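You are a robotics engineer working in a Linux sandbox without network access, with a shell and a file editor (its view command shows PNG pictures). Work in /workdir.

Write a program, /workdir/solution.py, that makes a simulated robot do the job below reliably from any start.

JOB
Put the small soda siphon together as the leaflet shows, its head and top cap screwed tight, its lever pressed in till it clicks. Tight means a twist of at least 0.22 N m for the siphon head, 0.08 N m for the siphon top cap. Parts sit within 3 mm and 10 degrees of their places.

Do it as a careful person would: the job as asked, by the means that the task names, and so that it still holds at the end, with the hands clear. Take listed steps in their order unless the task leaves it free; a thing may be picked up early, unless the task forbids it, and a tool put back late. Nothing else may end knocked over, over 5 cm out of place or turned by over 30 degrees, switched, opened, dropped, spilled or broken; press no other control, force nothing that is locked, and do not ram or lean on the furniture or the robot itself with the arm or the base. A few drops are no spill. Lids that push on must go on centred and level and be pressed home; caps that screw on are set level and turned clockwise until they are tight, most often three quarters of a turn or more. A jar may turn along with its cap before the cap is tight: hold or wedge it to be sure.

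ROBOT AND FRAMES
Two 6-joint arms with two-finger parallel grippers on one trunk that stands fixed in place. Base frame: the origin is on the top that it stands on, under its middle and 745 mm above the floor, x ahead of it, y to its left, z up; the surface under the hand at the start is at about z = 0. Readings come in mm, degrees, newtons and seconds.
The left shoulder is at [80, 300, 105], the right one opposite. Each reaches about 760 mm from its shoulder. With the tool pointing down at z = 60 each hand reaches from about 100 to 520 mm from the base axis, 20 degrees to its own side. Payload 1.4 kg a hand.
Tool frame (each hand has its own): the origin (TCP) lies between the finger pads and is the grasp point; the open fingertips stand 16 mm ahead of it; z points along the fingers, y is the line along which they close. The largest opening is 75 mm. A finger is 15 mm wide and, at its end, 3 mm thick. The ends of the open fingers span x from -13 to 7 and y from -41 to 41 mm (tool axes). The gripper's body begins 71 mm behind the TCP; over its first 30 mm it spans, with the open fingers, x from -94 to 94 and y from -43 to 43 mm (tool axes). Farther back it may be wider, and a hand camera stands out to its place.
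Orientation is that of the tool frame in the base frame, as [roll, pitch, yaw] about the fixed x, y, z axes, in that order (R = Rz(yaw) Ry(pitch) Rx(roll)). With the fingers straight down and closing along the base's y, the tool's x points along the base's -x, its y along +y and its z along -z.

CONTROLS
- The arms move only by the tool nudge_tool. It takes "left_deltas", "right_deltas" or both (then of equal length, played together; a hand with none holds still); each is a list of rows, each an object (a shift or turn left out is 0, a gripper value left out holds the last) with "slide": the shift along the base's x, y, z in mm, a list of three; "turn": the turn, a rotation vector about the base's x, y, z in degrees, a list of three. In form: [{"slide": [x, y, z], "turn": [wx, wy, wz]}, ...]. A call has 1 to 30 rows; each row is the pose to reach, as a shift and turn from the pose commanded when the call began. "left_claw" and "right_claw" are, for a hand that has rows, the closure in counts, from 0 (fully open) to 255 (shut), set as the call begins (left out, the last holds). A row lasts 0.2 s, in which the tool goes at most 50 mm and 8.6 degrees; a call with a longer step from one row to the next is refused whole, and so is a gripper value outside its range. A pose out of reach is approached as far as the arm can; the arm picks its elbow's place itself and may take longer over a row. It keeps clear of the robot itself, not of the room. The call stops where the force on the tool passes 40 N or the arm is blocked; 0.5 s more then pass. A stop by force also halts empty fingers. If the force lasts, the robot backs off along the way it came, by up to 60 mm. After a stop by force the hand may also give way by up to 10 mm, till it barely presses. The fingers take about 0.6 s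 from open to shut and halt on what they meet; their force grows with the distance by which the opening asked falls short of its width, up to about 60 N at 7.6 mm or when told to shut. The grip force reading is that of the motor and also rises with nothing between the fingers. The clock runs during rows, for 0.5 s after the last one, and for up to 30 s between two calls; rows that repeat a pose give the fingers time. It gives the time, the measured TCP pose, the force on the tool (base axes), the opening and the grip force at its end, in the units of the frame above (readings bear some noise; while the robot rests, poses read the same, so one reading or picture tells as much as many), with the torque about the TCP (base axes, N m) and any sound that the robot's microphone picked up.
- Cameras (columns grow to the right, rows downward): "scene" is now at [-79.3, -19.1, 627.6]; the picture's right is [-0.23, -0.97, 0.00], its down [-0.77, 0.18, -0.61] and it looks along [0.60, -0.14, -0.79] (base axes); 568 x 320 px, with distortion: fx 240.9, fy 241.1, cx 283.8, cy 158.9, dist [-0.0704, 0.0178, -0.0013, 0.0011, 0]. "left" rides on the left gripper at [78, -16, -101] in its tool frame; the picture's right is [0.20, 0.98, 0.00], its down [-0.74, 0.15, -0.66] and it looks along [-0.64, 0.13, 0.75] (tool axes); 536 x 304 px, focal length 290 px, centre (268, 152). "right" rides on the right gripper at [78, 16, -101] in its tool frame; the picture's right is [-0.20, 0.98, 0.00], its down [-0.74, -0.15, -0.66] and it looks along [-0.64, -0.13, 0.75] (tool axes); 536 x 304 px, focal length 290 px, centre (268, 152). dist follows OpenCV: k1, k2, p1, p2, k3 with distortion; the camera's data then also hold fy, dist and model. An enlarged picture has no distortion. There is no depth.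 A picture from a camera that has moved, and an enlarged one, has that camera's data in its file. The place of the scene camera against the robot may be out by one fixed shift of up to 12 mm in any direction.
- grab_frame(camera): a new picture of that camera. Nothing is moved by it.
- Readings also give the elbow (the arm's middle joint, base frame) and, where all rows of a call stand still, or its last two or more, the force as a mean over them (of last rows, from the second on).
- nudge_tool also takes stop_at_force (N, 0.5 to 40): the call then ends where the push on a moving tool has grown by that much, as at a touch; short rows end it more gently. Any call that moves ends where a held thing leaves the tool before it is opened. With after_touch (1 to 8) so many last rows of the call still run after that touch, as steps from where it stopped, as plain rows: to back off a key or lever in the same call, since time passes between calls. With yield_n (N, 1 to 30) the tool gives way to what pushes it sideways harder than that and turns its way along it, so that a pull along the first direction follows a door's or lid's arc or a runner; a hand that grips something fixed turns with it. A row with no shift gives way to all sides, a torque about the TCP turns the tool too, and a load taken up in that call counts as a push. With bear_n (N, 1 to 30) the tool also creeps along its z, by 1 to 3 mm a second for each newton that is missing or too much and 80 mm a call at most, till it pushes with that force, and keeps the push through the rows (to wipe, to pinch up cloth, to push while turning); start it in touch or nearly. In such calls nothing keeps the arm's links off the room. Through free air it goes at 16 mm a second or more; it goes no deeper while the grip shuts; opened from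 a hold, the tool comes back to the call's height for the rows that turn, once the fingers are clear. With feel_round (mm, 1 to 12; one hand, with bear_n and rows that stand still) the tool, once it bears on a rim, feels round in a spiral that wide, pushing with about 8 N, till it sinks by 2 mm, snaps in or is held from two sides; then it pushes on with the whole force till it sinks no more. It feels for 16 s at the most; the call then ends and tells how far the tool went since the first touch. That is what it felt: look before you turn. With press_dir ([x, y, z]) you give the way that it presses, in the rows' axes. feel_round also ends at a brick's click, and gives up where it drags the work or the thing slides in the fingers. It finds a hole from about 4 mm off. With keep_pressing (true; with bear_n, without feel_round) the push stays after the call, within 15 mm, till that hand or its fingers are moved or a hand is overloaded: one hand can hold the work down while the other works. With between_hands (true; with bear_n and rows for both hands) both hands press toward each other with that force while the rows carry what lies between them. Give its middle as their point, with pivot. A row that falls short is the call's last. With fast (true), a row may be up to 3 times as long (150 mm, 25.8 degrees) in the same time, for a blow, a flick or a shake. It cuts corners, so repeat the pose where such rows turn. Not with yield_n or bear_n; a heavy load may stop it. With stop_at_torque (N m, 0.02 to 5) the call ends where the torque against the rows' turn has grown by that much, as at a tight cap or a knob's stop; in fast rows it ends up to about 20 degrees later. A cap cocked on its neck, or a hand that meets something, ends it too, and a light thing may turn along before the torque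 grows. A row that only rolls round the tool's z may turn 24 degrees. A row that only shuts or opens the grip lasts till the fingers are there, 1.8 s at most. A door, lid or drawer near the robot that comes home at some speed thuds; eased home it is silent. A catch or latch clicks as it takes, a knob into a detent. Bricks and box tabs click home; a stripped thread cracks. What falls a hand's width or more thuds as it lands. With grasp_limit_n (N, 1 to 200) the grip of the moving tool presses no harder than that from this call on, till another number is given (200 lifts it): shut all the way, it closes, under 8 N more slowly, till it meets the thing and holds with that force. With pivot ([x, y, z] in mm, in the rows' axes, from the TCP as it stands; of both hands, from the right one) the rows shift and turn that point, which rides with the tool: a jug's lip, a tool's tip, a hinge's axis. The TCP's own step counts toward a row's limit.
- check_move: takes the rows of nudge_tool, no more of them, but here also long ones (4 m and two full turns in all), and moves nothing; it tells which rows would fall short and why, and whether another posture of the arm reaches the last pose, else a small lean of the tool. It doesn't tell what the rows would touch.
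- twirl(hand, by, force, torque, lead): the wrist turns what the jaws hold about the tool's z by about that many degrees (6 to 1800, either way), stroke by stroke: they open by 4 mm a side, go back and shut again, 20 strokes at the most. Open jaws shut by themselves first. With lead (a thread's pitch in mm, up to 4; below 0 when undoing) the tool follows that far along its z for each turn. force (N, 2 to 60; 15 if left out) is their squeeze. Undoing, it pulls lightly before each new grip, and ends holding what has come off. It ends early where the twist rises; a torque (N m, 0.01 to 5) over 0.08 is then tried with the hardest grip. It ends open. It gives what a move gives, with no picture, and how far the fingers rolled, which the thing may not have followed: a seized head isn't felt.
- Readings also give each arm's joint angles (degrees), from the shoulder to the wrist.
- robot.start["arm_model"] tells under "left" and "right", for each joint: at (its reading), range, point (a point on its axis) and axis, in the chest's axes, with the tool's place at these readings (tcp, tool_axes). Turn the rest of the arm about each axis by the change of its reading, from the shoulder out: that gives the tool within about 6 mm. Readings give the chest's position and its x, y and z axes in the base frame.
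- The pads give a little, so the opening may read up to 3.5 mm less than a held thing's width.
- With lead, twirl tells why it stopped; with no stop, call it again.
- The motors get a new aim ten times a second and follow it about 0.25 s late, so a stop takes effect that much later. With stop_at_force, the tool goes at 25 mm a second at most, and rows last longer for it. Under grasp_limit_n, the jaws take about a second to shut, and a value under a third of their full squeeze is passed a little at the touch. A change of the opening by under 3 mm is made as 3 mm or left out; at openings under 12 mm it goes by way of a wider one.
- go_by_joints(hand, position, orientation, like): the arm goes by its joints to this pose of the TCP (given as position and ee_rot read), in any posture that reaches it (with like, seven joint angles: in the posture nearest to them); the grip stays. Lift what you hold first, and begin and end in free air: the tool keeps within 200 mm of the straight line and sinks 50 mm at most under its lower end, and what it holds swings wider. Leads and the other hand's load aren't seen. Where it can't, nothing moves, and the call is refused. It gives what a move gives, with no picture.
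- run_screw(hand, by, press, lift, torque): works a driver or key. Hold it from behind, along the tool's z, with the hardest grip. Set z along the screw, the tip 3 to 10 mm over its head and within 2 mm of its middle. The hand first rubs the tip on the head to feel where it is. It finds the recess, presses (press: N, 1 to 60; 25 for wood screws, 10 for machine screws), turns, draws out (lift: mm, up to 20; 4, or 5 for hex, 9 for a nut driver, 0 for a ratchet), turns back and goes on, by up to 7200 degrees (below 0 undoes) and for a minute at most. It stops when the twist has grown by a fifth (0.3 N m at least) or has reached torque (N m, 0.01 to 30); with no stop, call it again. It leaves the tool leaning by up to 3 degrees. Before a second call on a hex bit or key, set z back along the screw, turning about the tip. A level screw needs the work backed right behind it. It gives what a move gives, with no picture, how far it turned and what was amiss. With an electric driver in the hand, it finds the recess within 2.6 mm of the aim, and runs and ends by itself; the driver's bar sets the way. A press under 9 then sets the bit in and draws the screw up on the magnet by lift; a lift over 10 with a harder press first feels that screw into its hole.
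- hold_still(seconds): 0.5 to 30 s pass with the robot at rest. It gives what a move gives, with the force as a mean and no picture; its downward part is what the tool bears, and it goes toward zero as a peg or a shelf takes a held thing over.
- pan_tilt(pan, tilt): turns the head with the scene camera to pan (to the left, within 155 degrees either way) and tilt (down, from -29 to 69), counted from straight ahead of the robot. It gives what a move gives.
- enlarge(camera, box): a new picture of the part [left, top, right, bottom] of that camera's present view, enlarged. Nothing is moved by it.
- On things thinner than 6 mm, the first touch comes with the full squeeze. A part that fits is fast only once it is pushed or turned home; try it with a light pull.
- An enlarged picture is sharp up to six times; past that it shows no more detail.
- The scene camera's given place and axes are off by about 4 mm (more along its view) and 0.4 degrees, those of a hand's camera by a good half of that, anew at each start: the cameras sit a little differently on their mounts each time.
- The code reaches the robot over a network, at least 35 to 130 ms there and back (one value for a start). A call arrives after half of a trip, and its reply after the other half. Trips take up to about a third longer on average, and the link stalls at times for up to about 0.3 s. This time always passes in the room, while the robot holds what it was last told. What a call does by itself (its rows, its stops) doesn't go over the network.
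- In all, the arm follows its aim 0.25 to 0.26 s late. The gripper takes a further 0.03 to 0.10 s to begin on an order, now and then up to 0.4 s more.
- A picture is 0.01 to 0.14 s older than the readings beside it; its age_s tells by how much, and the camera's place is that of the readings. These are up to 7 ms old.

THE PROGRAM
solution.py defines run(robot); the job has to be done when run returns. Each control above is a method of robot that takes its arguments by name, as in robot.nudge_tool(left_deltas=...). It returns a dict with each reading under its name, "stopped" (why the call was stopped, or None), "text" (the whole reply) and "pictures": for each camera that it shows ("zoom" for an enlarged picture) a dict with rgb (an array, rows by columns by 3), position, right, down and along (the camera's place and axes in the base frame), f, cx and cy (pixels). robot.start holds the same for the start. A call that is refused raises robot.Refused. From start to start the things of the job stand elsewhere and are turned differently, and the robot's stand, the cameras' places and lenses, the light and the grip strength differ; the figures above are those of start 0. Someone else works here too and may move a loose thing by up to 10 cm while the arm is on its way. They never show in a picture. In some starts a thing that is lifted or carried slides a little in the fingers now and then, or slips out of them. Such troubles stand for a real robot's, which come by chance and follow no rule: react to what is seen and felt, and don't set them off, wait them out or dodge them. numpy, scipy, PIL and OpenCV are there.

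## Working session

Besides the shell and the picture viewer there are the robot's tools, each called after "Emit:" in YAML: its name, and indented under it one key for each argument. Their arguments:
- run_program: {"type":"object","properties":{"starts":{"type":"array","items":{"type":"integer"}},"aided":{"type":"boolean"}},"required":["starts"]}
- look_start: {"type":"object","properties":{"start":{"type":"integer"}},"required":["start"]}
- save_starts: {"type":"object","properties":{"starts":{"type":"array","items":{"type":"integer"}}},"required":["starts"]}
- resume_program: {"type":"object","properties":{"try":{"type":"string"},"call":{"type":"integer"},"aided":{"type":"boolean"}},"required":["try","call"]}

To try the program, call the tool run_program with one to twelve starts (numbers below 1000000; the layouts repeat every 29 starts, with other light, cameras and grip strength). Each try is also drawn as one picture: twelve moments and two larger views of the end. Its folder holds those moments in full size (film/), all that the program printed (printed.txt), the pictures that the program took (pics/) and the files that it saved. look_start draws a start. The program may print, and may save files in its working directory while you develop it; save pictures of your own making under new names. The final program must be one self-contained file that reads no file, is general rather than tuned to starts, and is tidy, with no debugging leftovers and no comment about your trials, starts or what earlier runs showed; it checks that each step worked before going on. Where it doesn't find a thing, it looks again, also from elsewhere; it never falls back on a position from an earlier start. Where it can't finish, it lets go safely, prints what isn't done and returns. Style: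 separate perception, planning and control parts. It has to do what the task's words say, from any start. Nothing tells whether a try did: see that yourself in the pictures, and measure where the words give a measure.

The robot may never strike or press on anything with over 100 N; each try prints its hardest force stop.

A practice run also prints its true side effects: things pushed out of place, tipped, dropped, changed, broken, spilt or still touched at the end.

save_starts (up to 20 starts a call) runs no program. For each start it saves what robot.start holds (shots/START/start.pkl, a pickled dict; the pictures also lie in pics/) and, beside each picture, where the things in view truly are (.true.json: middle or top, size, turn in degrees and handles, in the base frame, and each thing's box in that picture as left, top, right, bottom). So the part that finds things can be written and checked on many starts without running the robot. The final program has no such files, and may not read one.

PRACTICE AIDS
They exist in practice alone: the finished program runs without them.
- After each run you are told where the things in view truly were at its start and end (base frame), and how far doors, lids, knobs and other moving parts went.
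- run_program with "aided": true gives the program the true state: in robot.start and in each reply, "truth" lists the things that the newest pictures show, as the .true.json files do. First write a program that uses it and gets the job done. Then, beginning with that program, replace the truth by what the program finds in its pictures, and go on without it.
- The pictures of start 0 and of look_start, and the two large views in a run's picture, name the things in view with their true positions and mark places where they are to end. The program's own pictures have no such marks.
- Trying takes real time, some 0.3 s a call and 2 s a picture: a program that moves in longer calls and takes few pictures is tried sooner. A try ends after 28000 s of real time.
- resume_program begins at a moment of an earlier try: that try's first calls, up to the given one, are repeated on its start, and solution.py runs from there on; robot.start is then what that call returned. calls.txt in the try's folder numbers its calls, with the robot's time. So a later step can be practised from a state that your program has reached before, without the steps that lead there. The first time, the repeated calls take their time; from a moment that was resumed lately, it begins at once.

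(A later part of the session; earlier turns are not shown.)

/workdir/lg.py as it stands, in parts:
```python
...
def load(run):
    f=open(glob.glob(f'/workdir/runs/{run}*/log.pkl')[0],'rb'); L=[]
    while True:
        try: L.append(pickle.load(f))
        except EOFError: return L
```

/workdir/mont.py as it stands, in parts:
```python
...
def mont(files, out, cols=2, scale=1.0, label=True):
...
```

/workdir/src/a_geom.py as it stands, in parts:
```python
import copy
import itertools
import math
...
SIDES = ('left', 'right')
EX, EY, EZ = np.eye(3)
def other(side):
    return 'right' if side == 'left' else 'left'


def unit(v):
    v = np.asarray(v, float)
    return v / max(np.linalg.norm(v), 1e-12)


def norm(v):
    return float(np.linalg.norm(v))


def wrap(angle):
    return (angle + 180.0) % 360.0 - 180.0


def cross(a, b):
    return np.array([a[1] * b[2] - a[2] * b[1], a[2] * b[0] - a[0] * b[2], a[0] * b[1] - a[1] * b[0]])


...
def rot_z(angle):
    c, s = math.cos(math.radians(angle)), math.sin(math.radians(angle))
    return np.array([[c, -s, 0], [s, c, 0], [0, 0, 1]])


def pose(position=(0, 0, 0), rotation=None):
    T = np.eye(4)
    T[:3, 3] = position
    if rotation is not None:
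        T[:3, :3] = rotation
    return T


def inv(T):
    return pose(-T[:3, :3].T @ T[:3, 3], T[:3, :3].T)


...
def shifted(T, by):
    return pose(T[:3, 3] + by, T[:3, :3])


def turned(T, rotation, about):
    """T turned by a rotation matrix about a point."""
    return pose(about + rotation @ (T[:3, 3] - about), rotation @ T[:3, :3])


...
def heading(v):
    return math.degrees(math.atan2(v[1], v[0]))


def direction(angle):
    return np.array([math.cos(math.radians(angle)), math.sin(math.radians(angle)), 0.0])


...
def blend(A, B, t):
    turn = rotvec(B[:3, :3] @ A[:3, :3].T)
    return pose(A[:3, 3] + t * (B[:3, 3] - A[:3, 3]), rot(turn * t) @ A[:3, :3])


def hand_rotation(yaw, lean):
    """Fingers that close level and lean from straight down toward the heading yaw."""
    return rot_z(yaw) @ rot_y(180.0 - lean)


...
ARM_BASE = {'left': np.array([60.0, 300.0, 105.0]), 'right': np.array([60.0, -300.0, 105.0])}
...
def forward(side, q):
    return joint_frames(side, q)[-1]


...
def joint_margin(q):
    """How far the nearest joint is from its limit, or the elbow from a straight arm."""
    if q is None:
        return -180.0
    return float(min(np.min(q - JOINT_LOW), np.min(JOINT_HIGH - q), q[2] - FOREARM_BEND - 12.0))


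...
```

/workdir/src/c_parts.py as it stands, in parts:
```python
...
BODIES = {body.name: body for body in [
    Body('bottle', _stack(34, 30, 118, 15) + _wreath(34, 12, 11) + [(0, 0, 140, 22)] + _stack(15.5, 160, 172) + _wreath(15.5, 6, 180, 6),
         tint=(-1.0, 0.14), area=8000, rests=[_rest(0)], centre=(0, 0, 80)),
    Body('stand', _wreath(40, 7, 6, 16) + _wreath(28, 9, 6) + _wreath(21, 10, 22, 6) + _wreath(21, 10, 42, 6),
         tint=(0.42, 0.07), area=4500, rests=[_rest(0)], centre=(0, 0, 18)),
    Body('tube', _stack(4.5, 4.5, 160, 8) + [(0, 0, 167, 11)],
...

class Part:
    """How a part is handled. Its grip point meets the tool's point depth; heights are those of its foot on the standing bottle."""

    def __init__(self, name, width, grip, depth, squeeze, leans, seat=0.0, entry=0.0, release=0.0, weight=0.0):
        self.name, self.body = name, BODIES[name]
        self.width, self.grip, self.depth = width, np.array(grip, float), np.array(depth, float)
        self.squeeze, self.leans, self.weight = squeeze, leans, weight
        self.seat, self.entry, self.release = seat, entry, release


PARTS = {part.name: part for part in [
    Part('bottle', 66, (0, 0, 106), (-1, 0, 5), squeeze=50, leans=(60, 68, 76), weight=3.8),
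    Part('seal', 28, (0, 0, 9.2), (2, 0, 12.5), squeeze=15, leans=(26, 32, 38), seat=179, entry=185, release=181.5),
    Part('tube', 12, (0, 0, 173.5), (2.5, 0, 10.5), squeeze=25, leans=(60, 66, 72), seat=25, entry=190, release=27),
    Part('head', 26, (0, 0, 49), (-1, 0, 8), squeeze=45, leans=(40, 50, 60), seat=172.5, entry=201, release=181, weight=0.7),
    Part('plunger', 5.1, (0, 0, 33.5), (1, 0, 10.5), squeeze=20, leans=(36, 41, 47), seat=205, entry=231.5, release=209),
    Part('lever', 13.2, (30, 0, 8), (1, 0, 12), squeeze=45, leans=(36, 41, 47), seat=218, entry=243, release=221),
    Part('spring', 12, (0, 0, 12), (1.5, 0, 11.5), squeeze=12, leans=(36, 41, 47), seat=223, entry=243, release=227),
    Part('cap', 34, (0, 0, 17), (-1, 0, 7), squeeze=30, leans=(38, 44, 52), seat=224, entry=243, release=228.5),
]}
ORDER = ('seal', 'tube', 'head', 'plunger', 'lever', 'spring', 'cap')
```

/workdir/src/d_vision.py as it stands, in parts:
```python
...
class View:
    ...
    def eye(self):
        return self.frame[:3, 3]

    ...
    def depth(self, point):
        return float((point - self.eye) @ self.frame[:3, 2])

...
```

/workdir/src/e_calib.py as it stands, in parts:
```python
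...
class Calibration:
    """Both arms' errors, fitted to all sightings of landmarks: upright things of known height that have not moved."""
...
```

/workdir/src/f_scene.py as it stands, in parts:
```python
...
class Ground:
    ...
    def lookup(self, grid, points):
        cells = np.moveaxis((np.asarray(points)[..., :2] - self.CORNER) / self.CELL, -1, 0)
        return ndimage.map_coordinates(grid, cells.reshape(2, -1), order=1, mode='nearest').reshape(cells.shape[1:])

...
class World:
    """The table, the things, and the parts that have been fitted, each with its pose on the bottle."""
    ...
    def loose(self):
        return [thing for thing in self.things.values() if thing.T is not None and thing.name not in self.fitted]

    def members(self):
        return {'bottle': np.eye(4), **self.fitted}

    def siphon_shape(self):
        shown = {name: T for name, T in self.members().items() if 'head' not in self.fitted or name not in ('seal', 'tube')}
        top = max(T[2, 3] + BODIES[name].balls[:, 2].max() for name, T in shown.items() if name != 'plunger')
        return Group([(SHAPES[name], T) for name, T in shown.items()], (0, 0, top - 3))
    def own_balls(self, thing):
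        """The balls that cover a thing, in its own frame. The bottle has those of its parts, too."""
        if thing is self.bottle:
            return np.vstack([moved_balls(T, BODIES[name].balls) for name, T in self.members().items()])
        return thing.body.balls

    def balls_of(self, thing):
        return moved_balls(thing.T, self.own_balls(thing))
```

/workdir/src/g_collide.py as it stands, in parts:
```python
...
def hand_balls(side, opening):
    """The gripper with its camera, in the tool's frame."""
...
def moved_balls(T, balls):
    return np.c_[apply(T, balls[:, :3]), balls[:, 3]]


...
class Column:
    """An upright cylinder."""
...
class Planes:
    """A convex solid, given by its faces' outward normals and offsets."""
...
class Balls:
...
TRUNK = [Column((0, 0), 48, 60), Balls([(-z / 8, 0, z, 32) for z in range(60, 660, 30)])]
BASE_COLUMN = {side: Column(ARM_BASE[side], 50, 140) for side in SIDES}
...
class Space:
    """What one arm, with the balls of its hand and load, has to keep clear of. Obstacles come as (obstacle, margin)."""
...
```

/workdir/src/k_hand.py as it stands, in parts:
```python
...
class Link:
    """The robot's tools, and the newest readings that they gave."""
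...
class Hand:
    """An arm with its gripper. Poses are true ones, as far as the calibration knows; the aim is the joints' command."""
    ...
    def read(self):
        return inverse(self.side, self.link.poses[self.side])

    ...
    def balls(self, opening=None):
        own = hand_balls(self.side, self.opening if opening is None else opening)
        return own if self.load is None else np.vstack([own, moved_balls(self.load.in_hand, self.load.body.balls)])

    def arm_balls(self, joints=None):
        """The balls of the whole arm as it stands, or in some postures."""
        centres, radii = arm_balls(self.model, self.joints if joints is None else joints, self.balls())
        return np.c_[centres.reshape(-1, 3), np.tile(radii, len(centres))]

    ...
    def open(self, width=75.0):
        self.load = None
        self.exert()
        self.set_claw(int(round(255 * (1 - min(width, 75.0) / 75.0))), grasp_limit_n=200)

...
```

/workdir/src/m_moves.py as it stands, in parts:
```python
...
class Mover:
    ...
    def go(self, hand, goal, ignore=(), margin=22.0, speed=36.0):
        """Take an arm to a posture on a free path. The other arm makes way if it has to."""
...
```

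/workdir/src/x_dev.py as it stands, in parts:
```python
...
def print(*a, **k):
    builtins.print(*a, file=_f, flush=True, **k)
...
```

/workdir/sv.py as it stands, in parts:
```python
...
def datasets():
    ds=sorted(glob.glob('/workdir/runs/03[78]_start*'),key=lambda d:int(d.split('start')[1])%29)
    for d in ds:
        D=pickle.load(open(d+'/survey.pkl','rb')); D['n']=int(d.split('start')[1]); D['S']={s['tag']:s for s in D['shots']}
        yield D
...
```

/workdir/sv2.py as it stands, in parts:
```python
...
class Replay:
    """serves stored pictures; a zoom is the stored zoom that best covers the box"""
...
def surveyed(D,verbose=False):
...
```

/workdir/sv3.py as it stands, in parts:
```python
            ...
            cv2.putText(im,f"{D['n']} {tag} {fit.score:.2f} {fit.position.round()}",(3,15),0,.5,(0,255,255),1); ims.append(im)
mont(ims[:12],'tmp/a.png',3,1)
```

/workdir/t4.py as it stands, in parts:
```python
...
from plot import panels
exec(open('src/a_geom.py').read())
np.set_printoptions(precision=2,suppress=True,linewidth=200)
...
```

```bash
cd /workdir; cp -r src bak/src_ctx4a; cat > src/h_plan.py <<'E'


# =====================================================================================
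# Planning: grasps, postures and places
# =====================================================================================

TABLE = Planes([0, 0, 1, 0])
FOLDED = np.array([0, -20, 40, 85, 0, 0], float)
Option = collections.namedtuple('Option', 'merit hand plan')


def best_first(options):
    return sorted(options, key=lambda option: -option.merit)


def grasp_pose(part, spin, lean):
    """The tool's pose in a part's frame."""
    rotation = hand_rotation(spin, lean)
    return pose(part.grip - rotation @ part.depth, rotation)


def backed(T, distance):
    """A tool pose drawn back from what it grips, along its fingers and, near the table, a little upward."""
    return shifted(T, distance * unit((0.4 if T[2, 3] < 125 else 0.0) * EZ - T[:3, 2]))


def slot_heading(world):
    return heading(world.bottle.T[:3, 0]) + 180


def in_reach(space, choices, least=4.0):
    """Those of some (tag, poses) that the arm can reach, as (tag, first posture, joint margin, gap to each obstacle)."""
    kept = []
    for tag, poses in choices:
        joints = list(itertools.takewhile(lambda q: joint_margin(q) >= least, map(space.model.joints_for, poses)))
        if len(joints) == len(poses):
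            kept.append((tag, joints))
    if not kept:
        return []
    gaps = np.split(space.gaps(np.vstack([joints for _, joints in kept])), np.cumsum([len(joints) for _, joints in kept]))
    return [(tag, joints[0], min(map(joint_margin, joints)), each.min(0)) for (tag, joints), each in zip(kept, gaps)]


def longest_run(values, free):
    labels, count = ndimage.label(free)
    return values[labels == 1 + np.argmax(np.bincount(labels)[1:])] if count else values[:0]


class Planner:
    """Chooses postures that the arms can reach and that keep clear of everything known."""

    def __init__(self, world, hands):
        self.world, self.hands = world, hands

    @property
    def site(self):
        return self.world.bottle.T[:3, 3] * (1, 1, 0)

    def space(self, hand, opening=None, ignore=(), busy=None):
        """What a hand, as it is or empty at an opening, must keep clear of: first the table, last any busy balls."""
        world = self.world
        obstacles = [(TABLE, 0), (world.ground, 8), (BASE_COLUMN[other(hand.side)], 5), (Balls(BASE_PLATES), 0)]
        obstacles += [(solid, 5) for solid in TRUNK] + [(Planes(wall), 12) for wall in world.ground.walls]
        obstacles += [(Balls(world.balls_of(thing)), thing.doubt / 3) for thing in world.loose() if thing.name not in ignore]
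        if busy is not None:
            obstacles.append((Balls(busy), 8))
        return Space(hand.model, hand.balls() if opening is None else hand_balls(hand.side, opening), obstacles)

    def at_siphon(self, hand, part, opening):
        """The space of a hand that works on top of the siphon."""
        space = self.space(hand, opening, ('bottle', part.name))
        space.obstacles.append((Column(self.site, 35, 135), 0))
        return space

    def matings(self, hand, part, in_hand, spins=None):
        """Ways to bring a held part down on the siphon. The plan is the heading of the part's x."""
        tools = [(spin, pose(self.site + part.seat * EZ, rot_z(spin)) @ inv(in_hand))
                 for spin in (np.arange(0, 360, 10) + heading(in_hand[2, :3]) if spins is None else spins)]
        choices = [((spin, tool), [tool, shifted(tool, EZ * (part.gates[0] - part.seat + 14)), backed(tool, 35)]) for spin, tool in tools]
        found = []
        for (spin, tool), _, margin, gaps in in_reach(self.at_siphon(hand, part, part.opening), choices):
            aside = abs(wrap(heading(tool[:3, 2] - tool[:3, 0]) - heading(tool[:3, 3] - ARM_BASE[hand.side])))
            if gaps.min() > 4:
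                found.append(Option(min(margin, 15) + min(gaps.min(), 20) / 2 - aside / 30, hand, spin))
        return best_first(found)

    def grips(self, thing):
        """Ways to pick a thing up from where it lies. The plan is the tool's pose in the thing's frame, and its lean there."""
        part, up = thing.part, thing.T[2, :3]
        if thing.standing:
            spins = (0, 180) if part.name == 'lever' else np.arange(0, 360, 15) - heading(thing.T[:3, 0])
            leans = [(sign * lean, 1.5 * k + (6 if sign < 0 else 0)) for k, lean in enumerate(part.leans) for sign in (1, -1)]
        else:
            spins = (heading(up), heading(up) + 180)
            leans = [(lean, abs(abs(lean) - 65) / 10 + (3 if lean < 0 else 0)) for lean in range(-104, 105, 8)]
        grasps = [(grasp_pose(part, spin, lean), lean, dislike) for spin in spins for lean, dislike in leans]
        tools = [thing.T @ grasp for grasp, _, _ in grasps]
        choices = [(tag, [tool, backed(tool, 25), backed(tool, part.standoff), shifted(tool, EZ * part.lift)]) for tag, tool in zip(grasps, tools)]
        found = []
        for hand in self.hands.values():
            for (grasp, lean, dislike), joints, margin, gaps in in_reach(self.space(hand, part.opening, (thing.name,)), choices):
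                if gaps[0] > -1 and gaps[1:].min() > 1:
                    merit = min(margin, 15) + min(gaps[1:].min(), 12) + min(gaps[1:].min(), 30) / 5 - dislike - abs(joints[5]) / 40
                    found.append(Option(merit, hand, (grasp, lean)))
        return best_first(found)

    def picks(self, thing, spins=None):
        """The grips with which a thing can also be fitted, at any of some headings."""
        found, onward = [], {}
        for merit, hand, (grasp, lean) in self.grips(thing):
            key = hand.side, lean, spins and round(grasp[0, 2], 2)
            if key not in onward:
                onward[key] = self.matings(hand, thing.part, inv(grasp), spins)
            if onward[key]:
                found.append(Option(merit + onward[key][0].merit / 2, hand, (grasp, lean)))
        return best_first(found)

    def free_places(self, thing):
        """Points of the table between the arms, each with the distance to whatever else is near it."""
        points = np.array([(x, y, 0) for x in range(200, 461, 20) for y in range(-200, 201, 20)], float)
        others = Balls(np.vstack([ROBOT_BALLS] + [self.world.balls_of(one) for one in self.world.loose() if one is not thing]))
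        ground = self.world.ground
        return points, np.min([others.distance(points + 15 * EZ), ground.lookup(ground.inset, points) - 10], 0)

    def put_downs(self, hand, thing, grasp, poses):
        """Those of some poses on the table at which a hand can let go of a thing."""
        choices = [(T, [T @ grasp, backed(T @ grasp, thing.part.standoff), shifted(T @ grasp, EZ * thing.part.lift)]) for T in poses]
        return best_first(Option(min(margin, 15) + min(gaps[1:].min(), 20) / 2, hand, T) for T, _, margin, gaps
                          in in_reach(self.space(hand, thing.part.opening, (thing.name,)), choices) if gaps[1:].min() > 5)

    def resettings(self, thing):
        """Grips with which a thing can be set down elsewhere, to be picked better. The plan also holds its new pose."""
        points, room = self.free_places(thing)
        order = np.argsort(np.linalg.norm(points - (300, 0, 0), axis=1) / 5 - np.minimum(room, 130))
        places = [points[order[0]]] + [points[k] for k in order[:60] if norm(points[k] - points[order[0]]) > 90][:1]
        grips = self.grips(thing)
        grips = [grip for hand in self.hands.values() for grip in [one for one in grips if one.hand is hand][:3]]
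        found = []
        for place, turn in itertools.product(places, range(0, 360, 30)):
            T = shifted(turned(thing.T, rot_z(turn), thing.centre), (place - thing.centre) * (1, 1, 0))
            ways = [(grip, way) for grip in grips for way in self.put_downs(grip.hand, thing, grip.plan[0], [T])]
            world = self.world.supposing(thing.name, T)
            after = Planner(world, self.hands).picks(world.things[thing.name]) if ways else []
            found += [Option(grip.merit + way.merit / 2 + after[0].merit, grip.hand, (*grip.plan, T)) for grip, way in ways if after]
        return best_first(found)

    def carries(self, site):
        """Grips with which the bottle can be carried low to a site. The plan also holds its poses on the way."""
        bottle, found = self.world.bottle, []
        start = bottle.T[:3, 3]
        beside = unit(cross(EZ, site - start))
        for merit, hand, (grasp, lean) in self.grips(bottle)[:24]:
            space = self.space(hand, 66, ('bottle',))
            space.hand = np.vstack([space.hand, moved_balls(inv(grasp), self.world.own_balls(bottle))])
            turns = sorted(range(-90, 91, 15), key=abs)
            ends = self.put_downs(hand, bottle, grasp, [pose(site, rot_z(turn) @ bottle.T[:3, :3]) for turn in turns])
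            for end, height, bow in itertools.product(ends[:3], (bottle.part.lift, 65), (0, 50, -50, 100, -100)):
                shares = np.linspace(0, 1, 3 + int((norm(site - start) + abs(bow)) / 25))
                route = [shifted(blend(bottle.T, end.plan, t), 4 * t * (1 - t) * bow * beside + height * EZ) for t in shares]
                for _, _, _, gaps in in_reach(space, [(None, [T @ grasp for T in route])]):
                    if gaps[1:].min() > 6:
                        found.append(Option(merit + end.merit / 2 + min(gaps[1:].min(), 20) / 3 - height / 8 - abs(bow) / 50, hand, (grasp, lean, route)))
                if found and found[-1].plan[0] is grasp:
                    break
            if len(found) >= 6:
                break
        return best_first(found)

    def prospects(self, site):
        """How well the rest of the job would go with the bottle at a site."""
        world = self.world.supposing('bottle', pose(site, self.world.bottle.T[:3, :3]))
        planner, merits = Planner(world, self.hands), []
        for name in ORDER:
            thing = world.things[name]
            if name not in world.fitted and thing.T is not None:
                options = planner.picks(thing)
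                merits.append(options[0].merit if options else 12 if planner.grips(thing) else -20)
                thing.T = None
            if name == 'head':
                merits += [option.merit for option in planner.screwings(thing.part)[:1]] or [-40]
        return float(np.minimum(merits, 30).sum() - 30 * len(merits))

    def sites(self):
        """Places for the bottle between the two arms, the likeliest first."""
        points, room = self.free_places(self.world.bottle)
        merits = np.minimum(room, 120) - np.hypot(points[:, 0] - 310, 1.3 * points[:, 1]) / 2 - np.linalg.norm(points - self.site, axis=1) / 20
        found = []
        for k in np.argsort(-merits):
            if room[k] > 50 and all(norm(points[k] - site) > 35 for site in found):
                found.append(points[k])
        return found

    def turning_pose(self, part, height, yaw):
        return pose(self.site + height * EZ) @ grasp_pose(part, yaw, 45)

    def sweeps(self, hand, part):
        """The headings, in clockwise order, at which a hand can grip a part on the siphon to turn it, and its postures there."""
        yaws = heading(self.site - ARM_BASE[hand.side]) + np.arange(110, -111, -5)
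        choices = [(k, [self.turning_pose(part, part.seat, yaw), backed(self.turning_pose(part, part.release, yaw), 35)]) for k, yaw in enumerate(yaws)]
        free, postures = np.zeros(len(yaws), bool), np.zeros((len(yaws), 6))
        for k, joints, _, gaps in in_reach(self.at_siphon(hand, part, part.opening), choices, 6.0):
            free[k], postures[k] = gaps.min() > 8, joints
        run = longest_run(np.arange(len(yaws)), free)
        return yaws[run], postures[run]

    def screwings(self, part):
        """Ways for one hand to turn a part while the other holds the bottle. The plan is the holder's pose and the headings."""
        found = []
        for hand in self.hands.values():
            holder = self.hands[other(hand.side)]
            yaws, postures = self.sweeps(hand, part)
            if len(yaws) < 8:
                continue
            centres, radii = arm_balls(hand.model, postures, hand_balls(hand.side, part.opening))
            holds = [pose(self.site + 114 * EZ - R @ (0, 0, 9), R) for R in (hand_rotation(yaw, 90) for yaw in range(-180, 180, 10))]
            for hold, joints, margin, gaps in in_reach(self.space(holder, 75, ('bottle', part.name)), [(T, [T, backed(T, 28), backed(T, 60)]) for T in holds]):
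                if gaps[0] > 0 and gaps[1:].min() > 3:
                    arm = arm_balls(holder.model, joints, hand_balls(holder.side, 75))
                    run = longest_run(yaws, (Balls(np.c_[arm[0][0], arm[1]]).distance(centres) - radii).min(1) > 10)
                    if len(run) >= 8:
                        spare = max(0, len(run) - 23) // 2
                        merit = min(len(run), 25) * 0.6 + min(margin, 15) * 0.6 + min(gaps[1:].min(), 16) / 2
                        found.append(Option(merit, hand, (hold, run[spare], run[-1 - spare])))
        return best_first(found)

    def rests(self, hand, shun=None):
        """A posture out of the way, also of some balls to be shunned."""
        outward = 1 if hand.side == 'left' else -1
        postures = np.array([(outward * swing, *rest) for swing in (0, 25, 50, 80, -20)
                             for rest in (FOLDED[1:], (-25, 90, 55, 0, 0), (-30, 75, 50, 0, 0))], float)
        clearance = self.space(hand, busy=shun).gaps(postures)[:, :-1].min(1)
        return postures[np.argmax(np.minimum(clearance, 45) - 0.7 * np.arange(len(postures)))]

    def lookouts(self, hand, point, leans, distances, least, busy=None, blind=None):
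        """Postures from which a hand's camera sees a point past a busy arm and, if one is given, across a blind direction."""
        choices = []
        for yaw, lean, distance in itertools.product(range(-180, 180, 15), leans, distances):
            rotation, sight = hand_rotation(yaw, lean), hand_rotation(yaw, lean + 24)[:, 2]
            choices.append(((yaw, lean, distance, sight), [pose(point - distance * sight - rotation @ (78, 0, -101), rotation)]))
        screens = [self.world.balls_of(thing) for thing in self.world.loose() if norm((thing.centre - point)[:2]) > 30]
        screen = Balls(np.vstack([ROBOT_BALLS] + screens + ([] if busy is None else [busy])))
        found = []
        for (yaw, lean, distance, sight), joints, margin, gaps in in_reach(self.space(hand, 75, busy=busy), choices):
            if gaps[:-1].min() > least and gaps[-1] > 5:
                clear = screen.distance(point - np.linspace(25, distance, 14)[:, None] * sight).min()
                across = 0 if blind is None else 30 * abs(math.sin(math.radians(yaw - blind)))
                merit = across + min(gaps[:-1].min() - least, 20) / 3 + min(margin, 10) / 2 + min(clear, 12)
                found.append(Option(merit - distance / 15 - abs(lean - np.mean(leans)) / 10 - abs(joints[5]) / 40, hand, joints))
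        return best_first(found)
E
python3 - <<'E'
def sub(f,a,b):
    s=open(f).read(); assert s.count(a)==1,(f,a,s.count(a)); open(f,'w').write(s.replace(a,b))
sub('src/a_geom.py',"import copy\n","import collections\nimport contextlib\nimport copy\n")
s=open('src/c_parts.py').read()
s=s[:s.index('class Part:')]+'''class Part:
    """How a part is handled. Its grip point meets the tool's point depth. Heights are those of its foot on the standing
    bottle: where it sits in the end, the narrow gates that it passes on the way down, and where it is let go."""

    def __init__(self, name, width, grip, depth, squeeze, leans, seat=0.0, gates=(), release=0.0, **more):
        self.name, self.body = name, BODIES[name]
        self.width, self.grip, self.depth = width, np.array(grip, float), np.array(depth, float)
        self.squeeze, self.leans, self.seat, self.gates, self.release = squeeze, leans, seat, gates, release
        self.opening = more.get('opening', min(75.0, width + 22.0))
        self.standoff, self.lift = more.get('standoff', 50.0), more.get('lift', 25.0)
        self.weight, self.pitch = more.get('weight', 0.0), more.get('pitch', 0.0)


PARTS = {part.name: part for part in [
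    Part('bottle', 66, (0, 0, 106), (-1, 0, 5), 50, (60, 68, 76), weight=3.8, standoff=70, lift=20),
    Part('seal', 28, (0, 0, 9.2), (2, 0, 12.5), 15, (26, 32, 38), seat=179, gates=(185,), release=181.5),
    Part('tube', 12, (0, 0, 173.5), (2.5, 0, 10.5), 25, (60, 66, 72), seat=25, gates=(190,), release=27, lift=60),
    Part('head', 26, (0, 0, 49), (-1, 0, 8), 45, (40, 50, 60), seat=172.5, gates=(201, 190), release=181, weight=0.7, pitch=3, opening=44),
    Part('plunger', 5.1, (0, 0, 33.5), (1, 0, 10.5), 20, (36, 41, 47), seat=205, gates=(231.5,), release=209),
    Part('lever', 13.2, (30, 0, 8), (1, 0, 12), 45, (36, 41, 47), seat=218, gates=(243, 231.5), release=222),
    Part('spring', 12, (0, 0, 12), (1.5, 0, 11.5), 12, (36, 41, 47), seat=223, gates=(243,), release=227),
    Part('cap', 34, (0, 0, 18), (-1, 0, 7), 25, (38, 44, 52), seat=224, gates=(243, 231.5), release=228.5, pitch=1.5, opening=50),
]}
ORDER = ('seal', 'tube', 'head', 'plunger', 'lever', 'spring', 'cap')
'''
open('src/c_parts.py','w').write(s)
sub('src/f_scene.py','''    def members(self):
        return {'bottle': np.eye(4), **self.fitted}

    def siphon_shape(self):
        shown = {name: T for name, T in self.members().items() if 'head' not in self.fitted or name not in ('seal', 'tube')}
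''','''    def supposing(self, name, T):
        """A copy to plan in, with one thing elsewhere."""
        twin = copy.copy(self)
        twin.things = {key: copy.copy(thing) for key, thing in self.things.items()}
        twin.bottle = twin.things['bottle']
        twin.things[name].place(T, 2.0)
        return twin

    def members(self):
        return {'bottle': np.eye(4), **self.fitted}

    def siphon_shape(self, without=None):
        hidden = [without] + [name for cover, names in COVERED.items() if cover in self.fitted for name in names]
        shown = {name: T for name, T in self.members().items() if name not in hidden}
''')
sub('src/c_parts.py',"ORDER = (","COVERED = {'head': ('seal', 'tube'), 'cap': ('plunger', 'spring')}\nORDER = (")
E
cat > pl.py <<'E'
exec(open('sv2.py').read().split("if __name__=='__main__':\n    ims")[0])
import os
def worlds():
    for D in datasets():
        if len(sys.argv)>1 and str(D['n']) not in sys.argv[1:]: continue
        f=f"tmp/w{D['n']}.pkl"
        if not os.path.exists(f):
            w,hands,eyes=surveyed(D); pickle.dump((w.ground,{n:t.T for n,t in w.things.items()}),open(f,'wb'))
        w=World(); w.ground,Ts=pickle.load(open(f,'rb'))
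        for n,T in Ts.items():
            if T is not None: w.things[n].place(T,6)
        link=Link(Replay(D)); cal=Calibration(); hands={s:Hand(link,cal.models[s]) for s in SIDES}
        for s in SIDES: link.poses[s]=forward(s,FOLDED); link.readings[s+'_grip_width']=75
        yield D['n'],w,hands
if __name__=='__main__':
  for n,w,hands in worlds():
    P=Planner(w,hands); t=time.time(); S=P.sites()[:4]; pr=[P.prospects(s) for s in [P.site]+S]; t1=time.time()-t
    site=S[int(np.argmax(pr[1:]))]; t=time.time(); C=P.carries(site)
    print(n,P.site[:2].round(),[s[:2].tolist() for s in S],np.round(pr),f'{t1:.1f}s carry',C and (round(C[0].merit),C[0].hand.side,C[0].plan[2][0][2,3].round()),f'{time.time()-t:.1f}s')
    W=w.supposing('bottle',pose(site)); Q=Planner(W,hands); out=[]
    for name in ORDER:
        th=W.things[name]
        if th.T is not None:
            o=Q.picks(th); s=f'{name} '+(f'{o[0].merit:.0f}{o[0].hand.side[0]}{o[0].plan[1]}' if o else f'NONE(grips {len(Q.grips(th))})')
            if not o: t=time.time(); r=Q.resettings(th); s+=f' reset {r and round(r[0].merit)} {time.time()-t:.1f}s'
            out.append(s); th.T=None
        if name in('head','cap'): o=Q.screwings(th.part); out.append(f'[{o[0].merit:.0f}{o[0].hand.side[0]}{o[0].plan[1]-o[0].plan[2]:.0f}]' if o else '[NONE]')
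    print('     ',' '.join(out))
E
python3 pl.py
```

```text
0 [325.  61.] [[320.0, 60.0], [360.0, 80.0], [300.0, 0.0], [320.0, 100.0]] [-0. -0. -0. -1. -2.] 3.0s carry (50, 'left', np.float64(20.0)) 0.1s
      seal 45l26 tube 45r60 head 38r96 [30l100] plunger 44r41 lever 41l36 spring 44r41 cap 45l38 [28l90]
1 [357.  46.] [[320.0, 0.0], [360.0, 0.0], [320.0, 40.0], [280.0, 40.0]] [ -56. -100. -102. -100.  -55.] 2.6s carry (50, 'left', np.float64(20.0)) 0.1s
      seal 44l26 tube 45l60 head NONE(grips 0) reset [] 0.0s [29l95] plunger 45l36 lever 26l36 spring 45l36 cap 41l44 [28l90]
2 [212.  22.] [[240.0, -20.0], [280.0, 0.0], [240.0, -60.0], [200.0, 0.0]] [ -7.  -6. -50.  -2.  -7.] 2.9s carry (50, 'left', np.float64(20.0)) 0.1s
      seal 41l26 tube 45l60 head 42l96 [28r85] plunger 44r36 lever 44r36 spring 45l36 cap 45r38 [27r80]
3 [ 120. -130.] [[260.0, -40.0], [240.0, 0.0], [220.0, -40.0], [280.0, 0.0]] [-70.  -2.  -4.  -2.  -0.] 3.1s carry (49, 'left', np.float64(20.0)) 0.1s
      seal 38r26 tube 45l60 head 42l88 [30l100] plunger 42l41 lever 44r36 spring 45r36 cap 44r38 [28l90]
4 [382.  95.] [[320.0, 0.0], [280.0, 0.0], [300.0, 40.0], [320.0, -40.0]] [-70.  -1.  -0.  -0.  -0.] 2.9s carry [] 3.0s
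      seal 43l26 tube 45r60 head 42l88 [30r100] plunger 43r36 lever 45l36 spring 45r36 cap 45r38 [28l90]
5 [167.   4.] [[260.0, -40.0], [220.0, 0.0], [300.0, -60.0], [340.0, -60.0]] [-120.  -52.  -57.  -51.  -50.] 2.8s carry (49, 'left', np.float64(20.0)) 0.1s
      seal 45r26 tube 44l60 head NONE(grips 0) reset [] 0.0s [30r100] plunger 41l41 spring 45r36 cap 44r38 [28r90]
6 [ 152. -117.] [[200.0, -80.0], [240.0, -80.0], [200.0, -120.0], [280.0, -60.0]] [-70. -70. -70. -70. -24.] 2.7s carry (49, 'left', np.float64(20.0)) 0.1s
      seal 45r26 tube 45l60 head 40l104 [24l90] plunger 44l41 lever NONE(grips 1) reset 70 0.1s spring 44r36 cap 40r44 [24l90]
7 [236.  10.] [[320.0, 0.0], [340.0, -40.0], [280.0, 0.0], [240.0, 20.0]] [-25. -18. -19. -18. -24.] 3.3s carry (50, 'left', np.float64(20.0)) 0.1s
      seal 44l32 tube 45r60 head 43l80 [30l100] plunger 44r41 lever NONE(grips 1) reset [] 0.0s spring 45l36 cap 45r38 [28l90]
8 [291. 107.] [[320.0, 0.0], [360.0, 0.0], [320.0, -40.0], [320.0, 40.0]] [-20. -18. -20. -18. -18.] 2.8s carry (50, 'right', np.float64(20.0)) 0.1s
      seal 44l26 tube 45l60 head NONE(grips 2) reset 68 0.4s [30l100] plunger 44r36 lever 43l36 spring 45l36 cap 45l38 [28l90]
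9 [ 392. -177.] [[260.0, 40.0], [300.0, 20.0], [220.0, 40.0], [260.0, 0.0]] [-22.  -2.  -2.  -2.  -5.] 2.9s carry (47, 'left', np.float64(20.0)) 0.2s
      seal 45l26 tube 45l60 head 37l-56 [28l90] plunger 44r36 lever 44r36 spring 45r36 cap 45l38 [28l85]
39 [135. -71.] [[300.0, 0.0], [260.0, 0.0], [300.0, -40.0], [260.0, -40.0]] [-7. -1. -1. -1. -2.] 3.3s carry (49, 'left', np.float64(20.0)) 0.1s
      seal 45r26 tube 45l60 head 39l104 [29l100] plunger 44l36 lever 45l36 spring 45r36 cap 45r38 [28l90]
40 [437. 327.] [[240.0, -20.0], [400.0, 80.0], [360.0, 80.0], [460.0, 0.0]] [-23.  -3.  -0.  -0. -22.] 3.0s carry (47, 'left', np.float64(20.0)) 0.2s
      seal 44l32 tube 45l60 head 36r-64 [30l100] plunger 44l41 lever 40l36 spring 42l36 cap 43l38 [28l90]
41 [259. 373.] [[320.0, -40.0], [360.0, -60.0], [320.0, 0.0], [400.0, -60.0]] [-24.  -0.  -0. -18.  -2.] 2.3s carry (43, 'left', np.float64(65.0)) 0.7s
      seal 42l32 tube 45l60 head 39l-64 [30r100] plunger 44r36 lever 42l41 cap 45l38 [28r90]
42 [ 364. -237.] [[340.0, -40.0], [340.0, 0.0], [320.0, -80.0], [360.0, -80.0]] [-20.  -0.  -1.  -1.  -0.] 2.8s carry (50, 'left', np.float64(20.0)) 0.1s
      seal 44l32 tube 45l60 head 39l104 [30r100] plunger 44r36 lever 45l36 spring 45r36 cap 45r38 [28r90]
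43 [405. 279.] [[380.0, 0.0], [380.0, -40.0], [380.0, -80.0], [340.0, 0.0]] [-18.  -2.  -1.  -0.  -1.] 3.4s carry (49, 'right', np.float64(20.0)) 0.1s
      seal 44r26 tube 44r66 head 33r104 [30r100] plunger 44r36 lever 43r36 spring 42r41 cap 45r38 [28r90]
44 [468. -14.] [[300.0, 20.0], [340.0, 20.0], [260.0, 0.0], [300.0, -20.0]] [-22.  -0.  -0.  -1. -50.] 3.4s carry (50, 'right', np.float64(20.0)) 0.1s
      seal 45l26 tube 45l60 head 42r96 [30l100] plunger 45l36 lever 43r36 spring 45l36 cap 45r38 [28l90]
45 [322. 183.] [[460.0, -40.0], [420.0, -20.0], [460.0, -80.0], [420.0, -60.0]] [ -2.  -3. -20.  -2. -12.] 3.1s carry (45, 'right', np.float64(20.0)) 0.2s
      seal 43r32 tube 41l72 head 37l104 [28r90] plunger 42r41 lever 43r36 spring 43r41 cap 43r44 [27r80]
46 [230. -59.] [[300.0, 0.0], [260.0, 0.0], [280.0, 40.0], [320.0, -40.0]] [ -2. -19.  -1.  -1. -50.] 3.5s carry (49, 'right', np.float64(20.0)) 0.1s
      seal 44r26 tube 45l60 head 37r-64 [29l95] plunger 45l36 lever 45l36 spring 45l36 cap 45l38 [28l90]
47 [461.  81.] [[420.0, 60.0], [220.0, 40.0], [460.0, 20.0], [380.0, 60.0]] [ -12.  -12. -138.  -13.  -14.] 2.8s carry (50, 'right', np.float64(20.0)) 0.1s
      seal 43l32 tube 45l60 head 19l104 [28l90] plunger 43l41 lever 45l36 spring 44l41 cap 45l38 [27l80]
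48 [407.  27.] [[280.0, 60.0], [380.0, 60.0], [240.0, 40.0], [320.0, 60.0]] [-20.  -2. -19. -20. -18.] 3.3s carry (50, 'right', np.float64(20.0)) 0.1s
      seal 44l26 tube 45l60 head 31l-80 [28l90] plunger 43l36 lever 44l36 spring 44l36 cap 45r38 [28l85]
```

```bash
cd /workdir; cat > pl2.py <<'E'
exec(open('pl.py').read().split("if __name__=='__main__':\n  for")[0])
want={1:'head',5:'head',4:'bottle',6:'lever',7:'lever',47:'head',8:'head'}; sys.argv=sys.argv[:1]; ims=[]
for n,w,hands in worlds():
    if n not in want: continue
    name=want[n]; th=w.things[name]
    print(n,name,th.centre,'axis',th.T[:3,2],'x',th.T[:3,0],[(s,round(norm((th.centre-ARM_BASE[s])[:2])),round(heading(th.centre-ARM_BASE[s]))) for s in SIDES],[(t.name,round(norm((t.centre-th.centre)[:2]))) for t in w.loose() if t is not th and norm((t.centre-th.centre)[:2])<140])
    im=np.zeros((400,400,3),np.uint8); c=th.centre; X,Y=np.meshgrid(c[0]+200-np.arange(400),c[1]+200-np.arange(400),indexing='ij'); Pp=np.dstack([X,Y,0*X])
    im[w.ground.lookup(w.ground.room,Pp)<0]=(70,70,70)
    for b in np.vstack([w.balls_of(t) for t in w.loose()]+[ROBOT_BALLS]): cv2.circle(im,(int(c[1]+200-b[1]),int(c[0]+200-b[0])),int(b[3]),(0,255,0),1)
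    cv2.putText(im,str(n),(3,15),0,.5,(0,255,255),1); ims.append(im)
mont(ims,'tmp/a.png',4,1)
E
python3 pl2.py
```

```text
1 head [381.01 476.81  19.58] axis [ 0.3   0.92 -0.24] x [ 0.86 -0.37 -0.35] [('left', 366, 29), ('right', 841, 68)] []
4 bottle [382.38  94.67  80.  ] axis [-0.  0.  1.] x [ 0.99 -0.11  0.  ] [('left', 382, -32), ('right', 510, 51)] [('stand', 118), ('tube', 119)]
5 head [508.88 236.4   19.58] axis [ 0.56  0.8  -0.24] x [ 0.72 -0.6  -0.35] [('left', 453, -8), ('right', 699, 50)] [('stand', 103), ('tube', 106)]
6 lever [304.51   9.51   6.  ] axis [0. 0. 1.] x [-0.97  0.23 -0.  ] [('left', 380, -50), ('right', 394, 52)] [('head', 136), ('plunger', 73), ('spring', 117)]
7 lever [  24.6  -175.29    6.  ] axis [-0. -0.  1.] x [-0.76 -0.65  0.  ] [('left', 477, -94), ('right', 130, 106)] []
8 head [298.44 499.92  19.58] axis [-0.95 -0.2  -0.24] x [-0.11  0.93 -0.35] [('left', 311, 40), ('right', 835, 73)] []
47 head [465.82 347.96  19.58] axis [-0.57  0.79 -0.24] x [ 0.81  0.48 -0.35] [('left', 409, 7), ('right', 765, 58)] [('stand', 106), ('tube', 108), ('seal', 115)]
```

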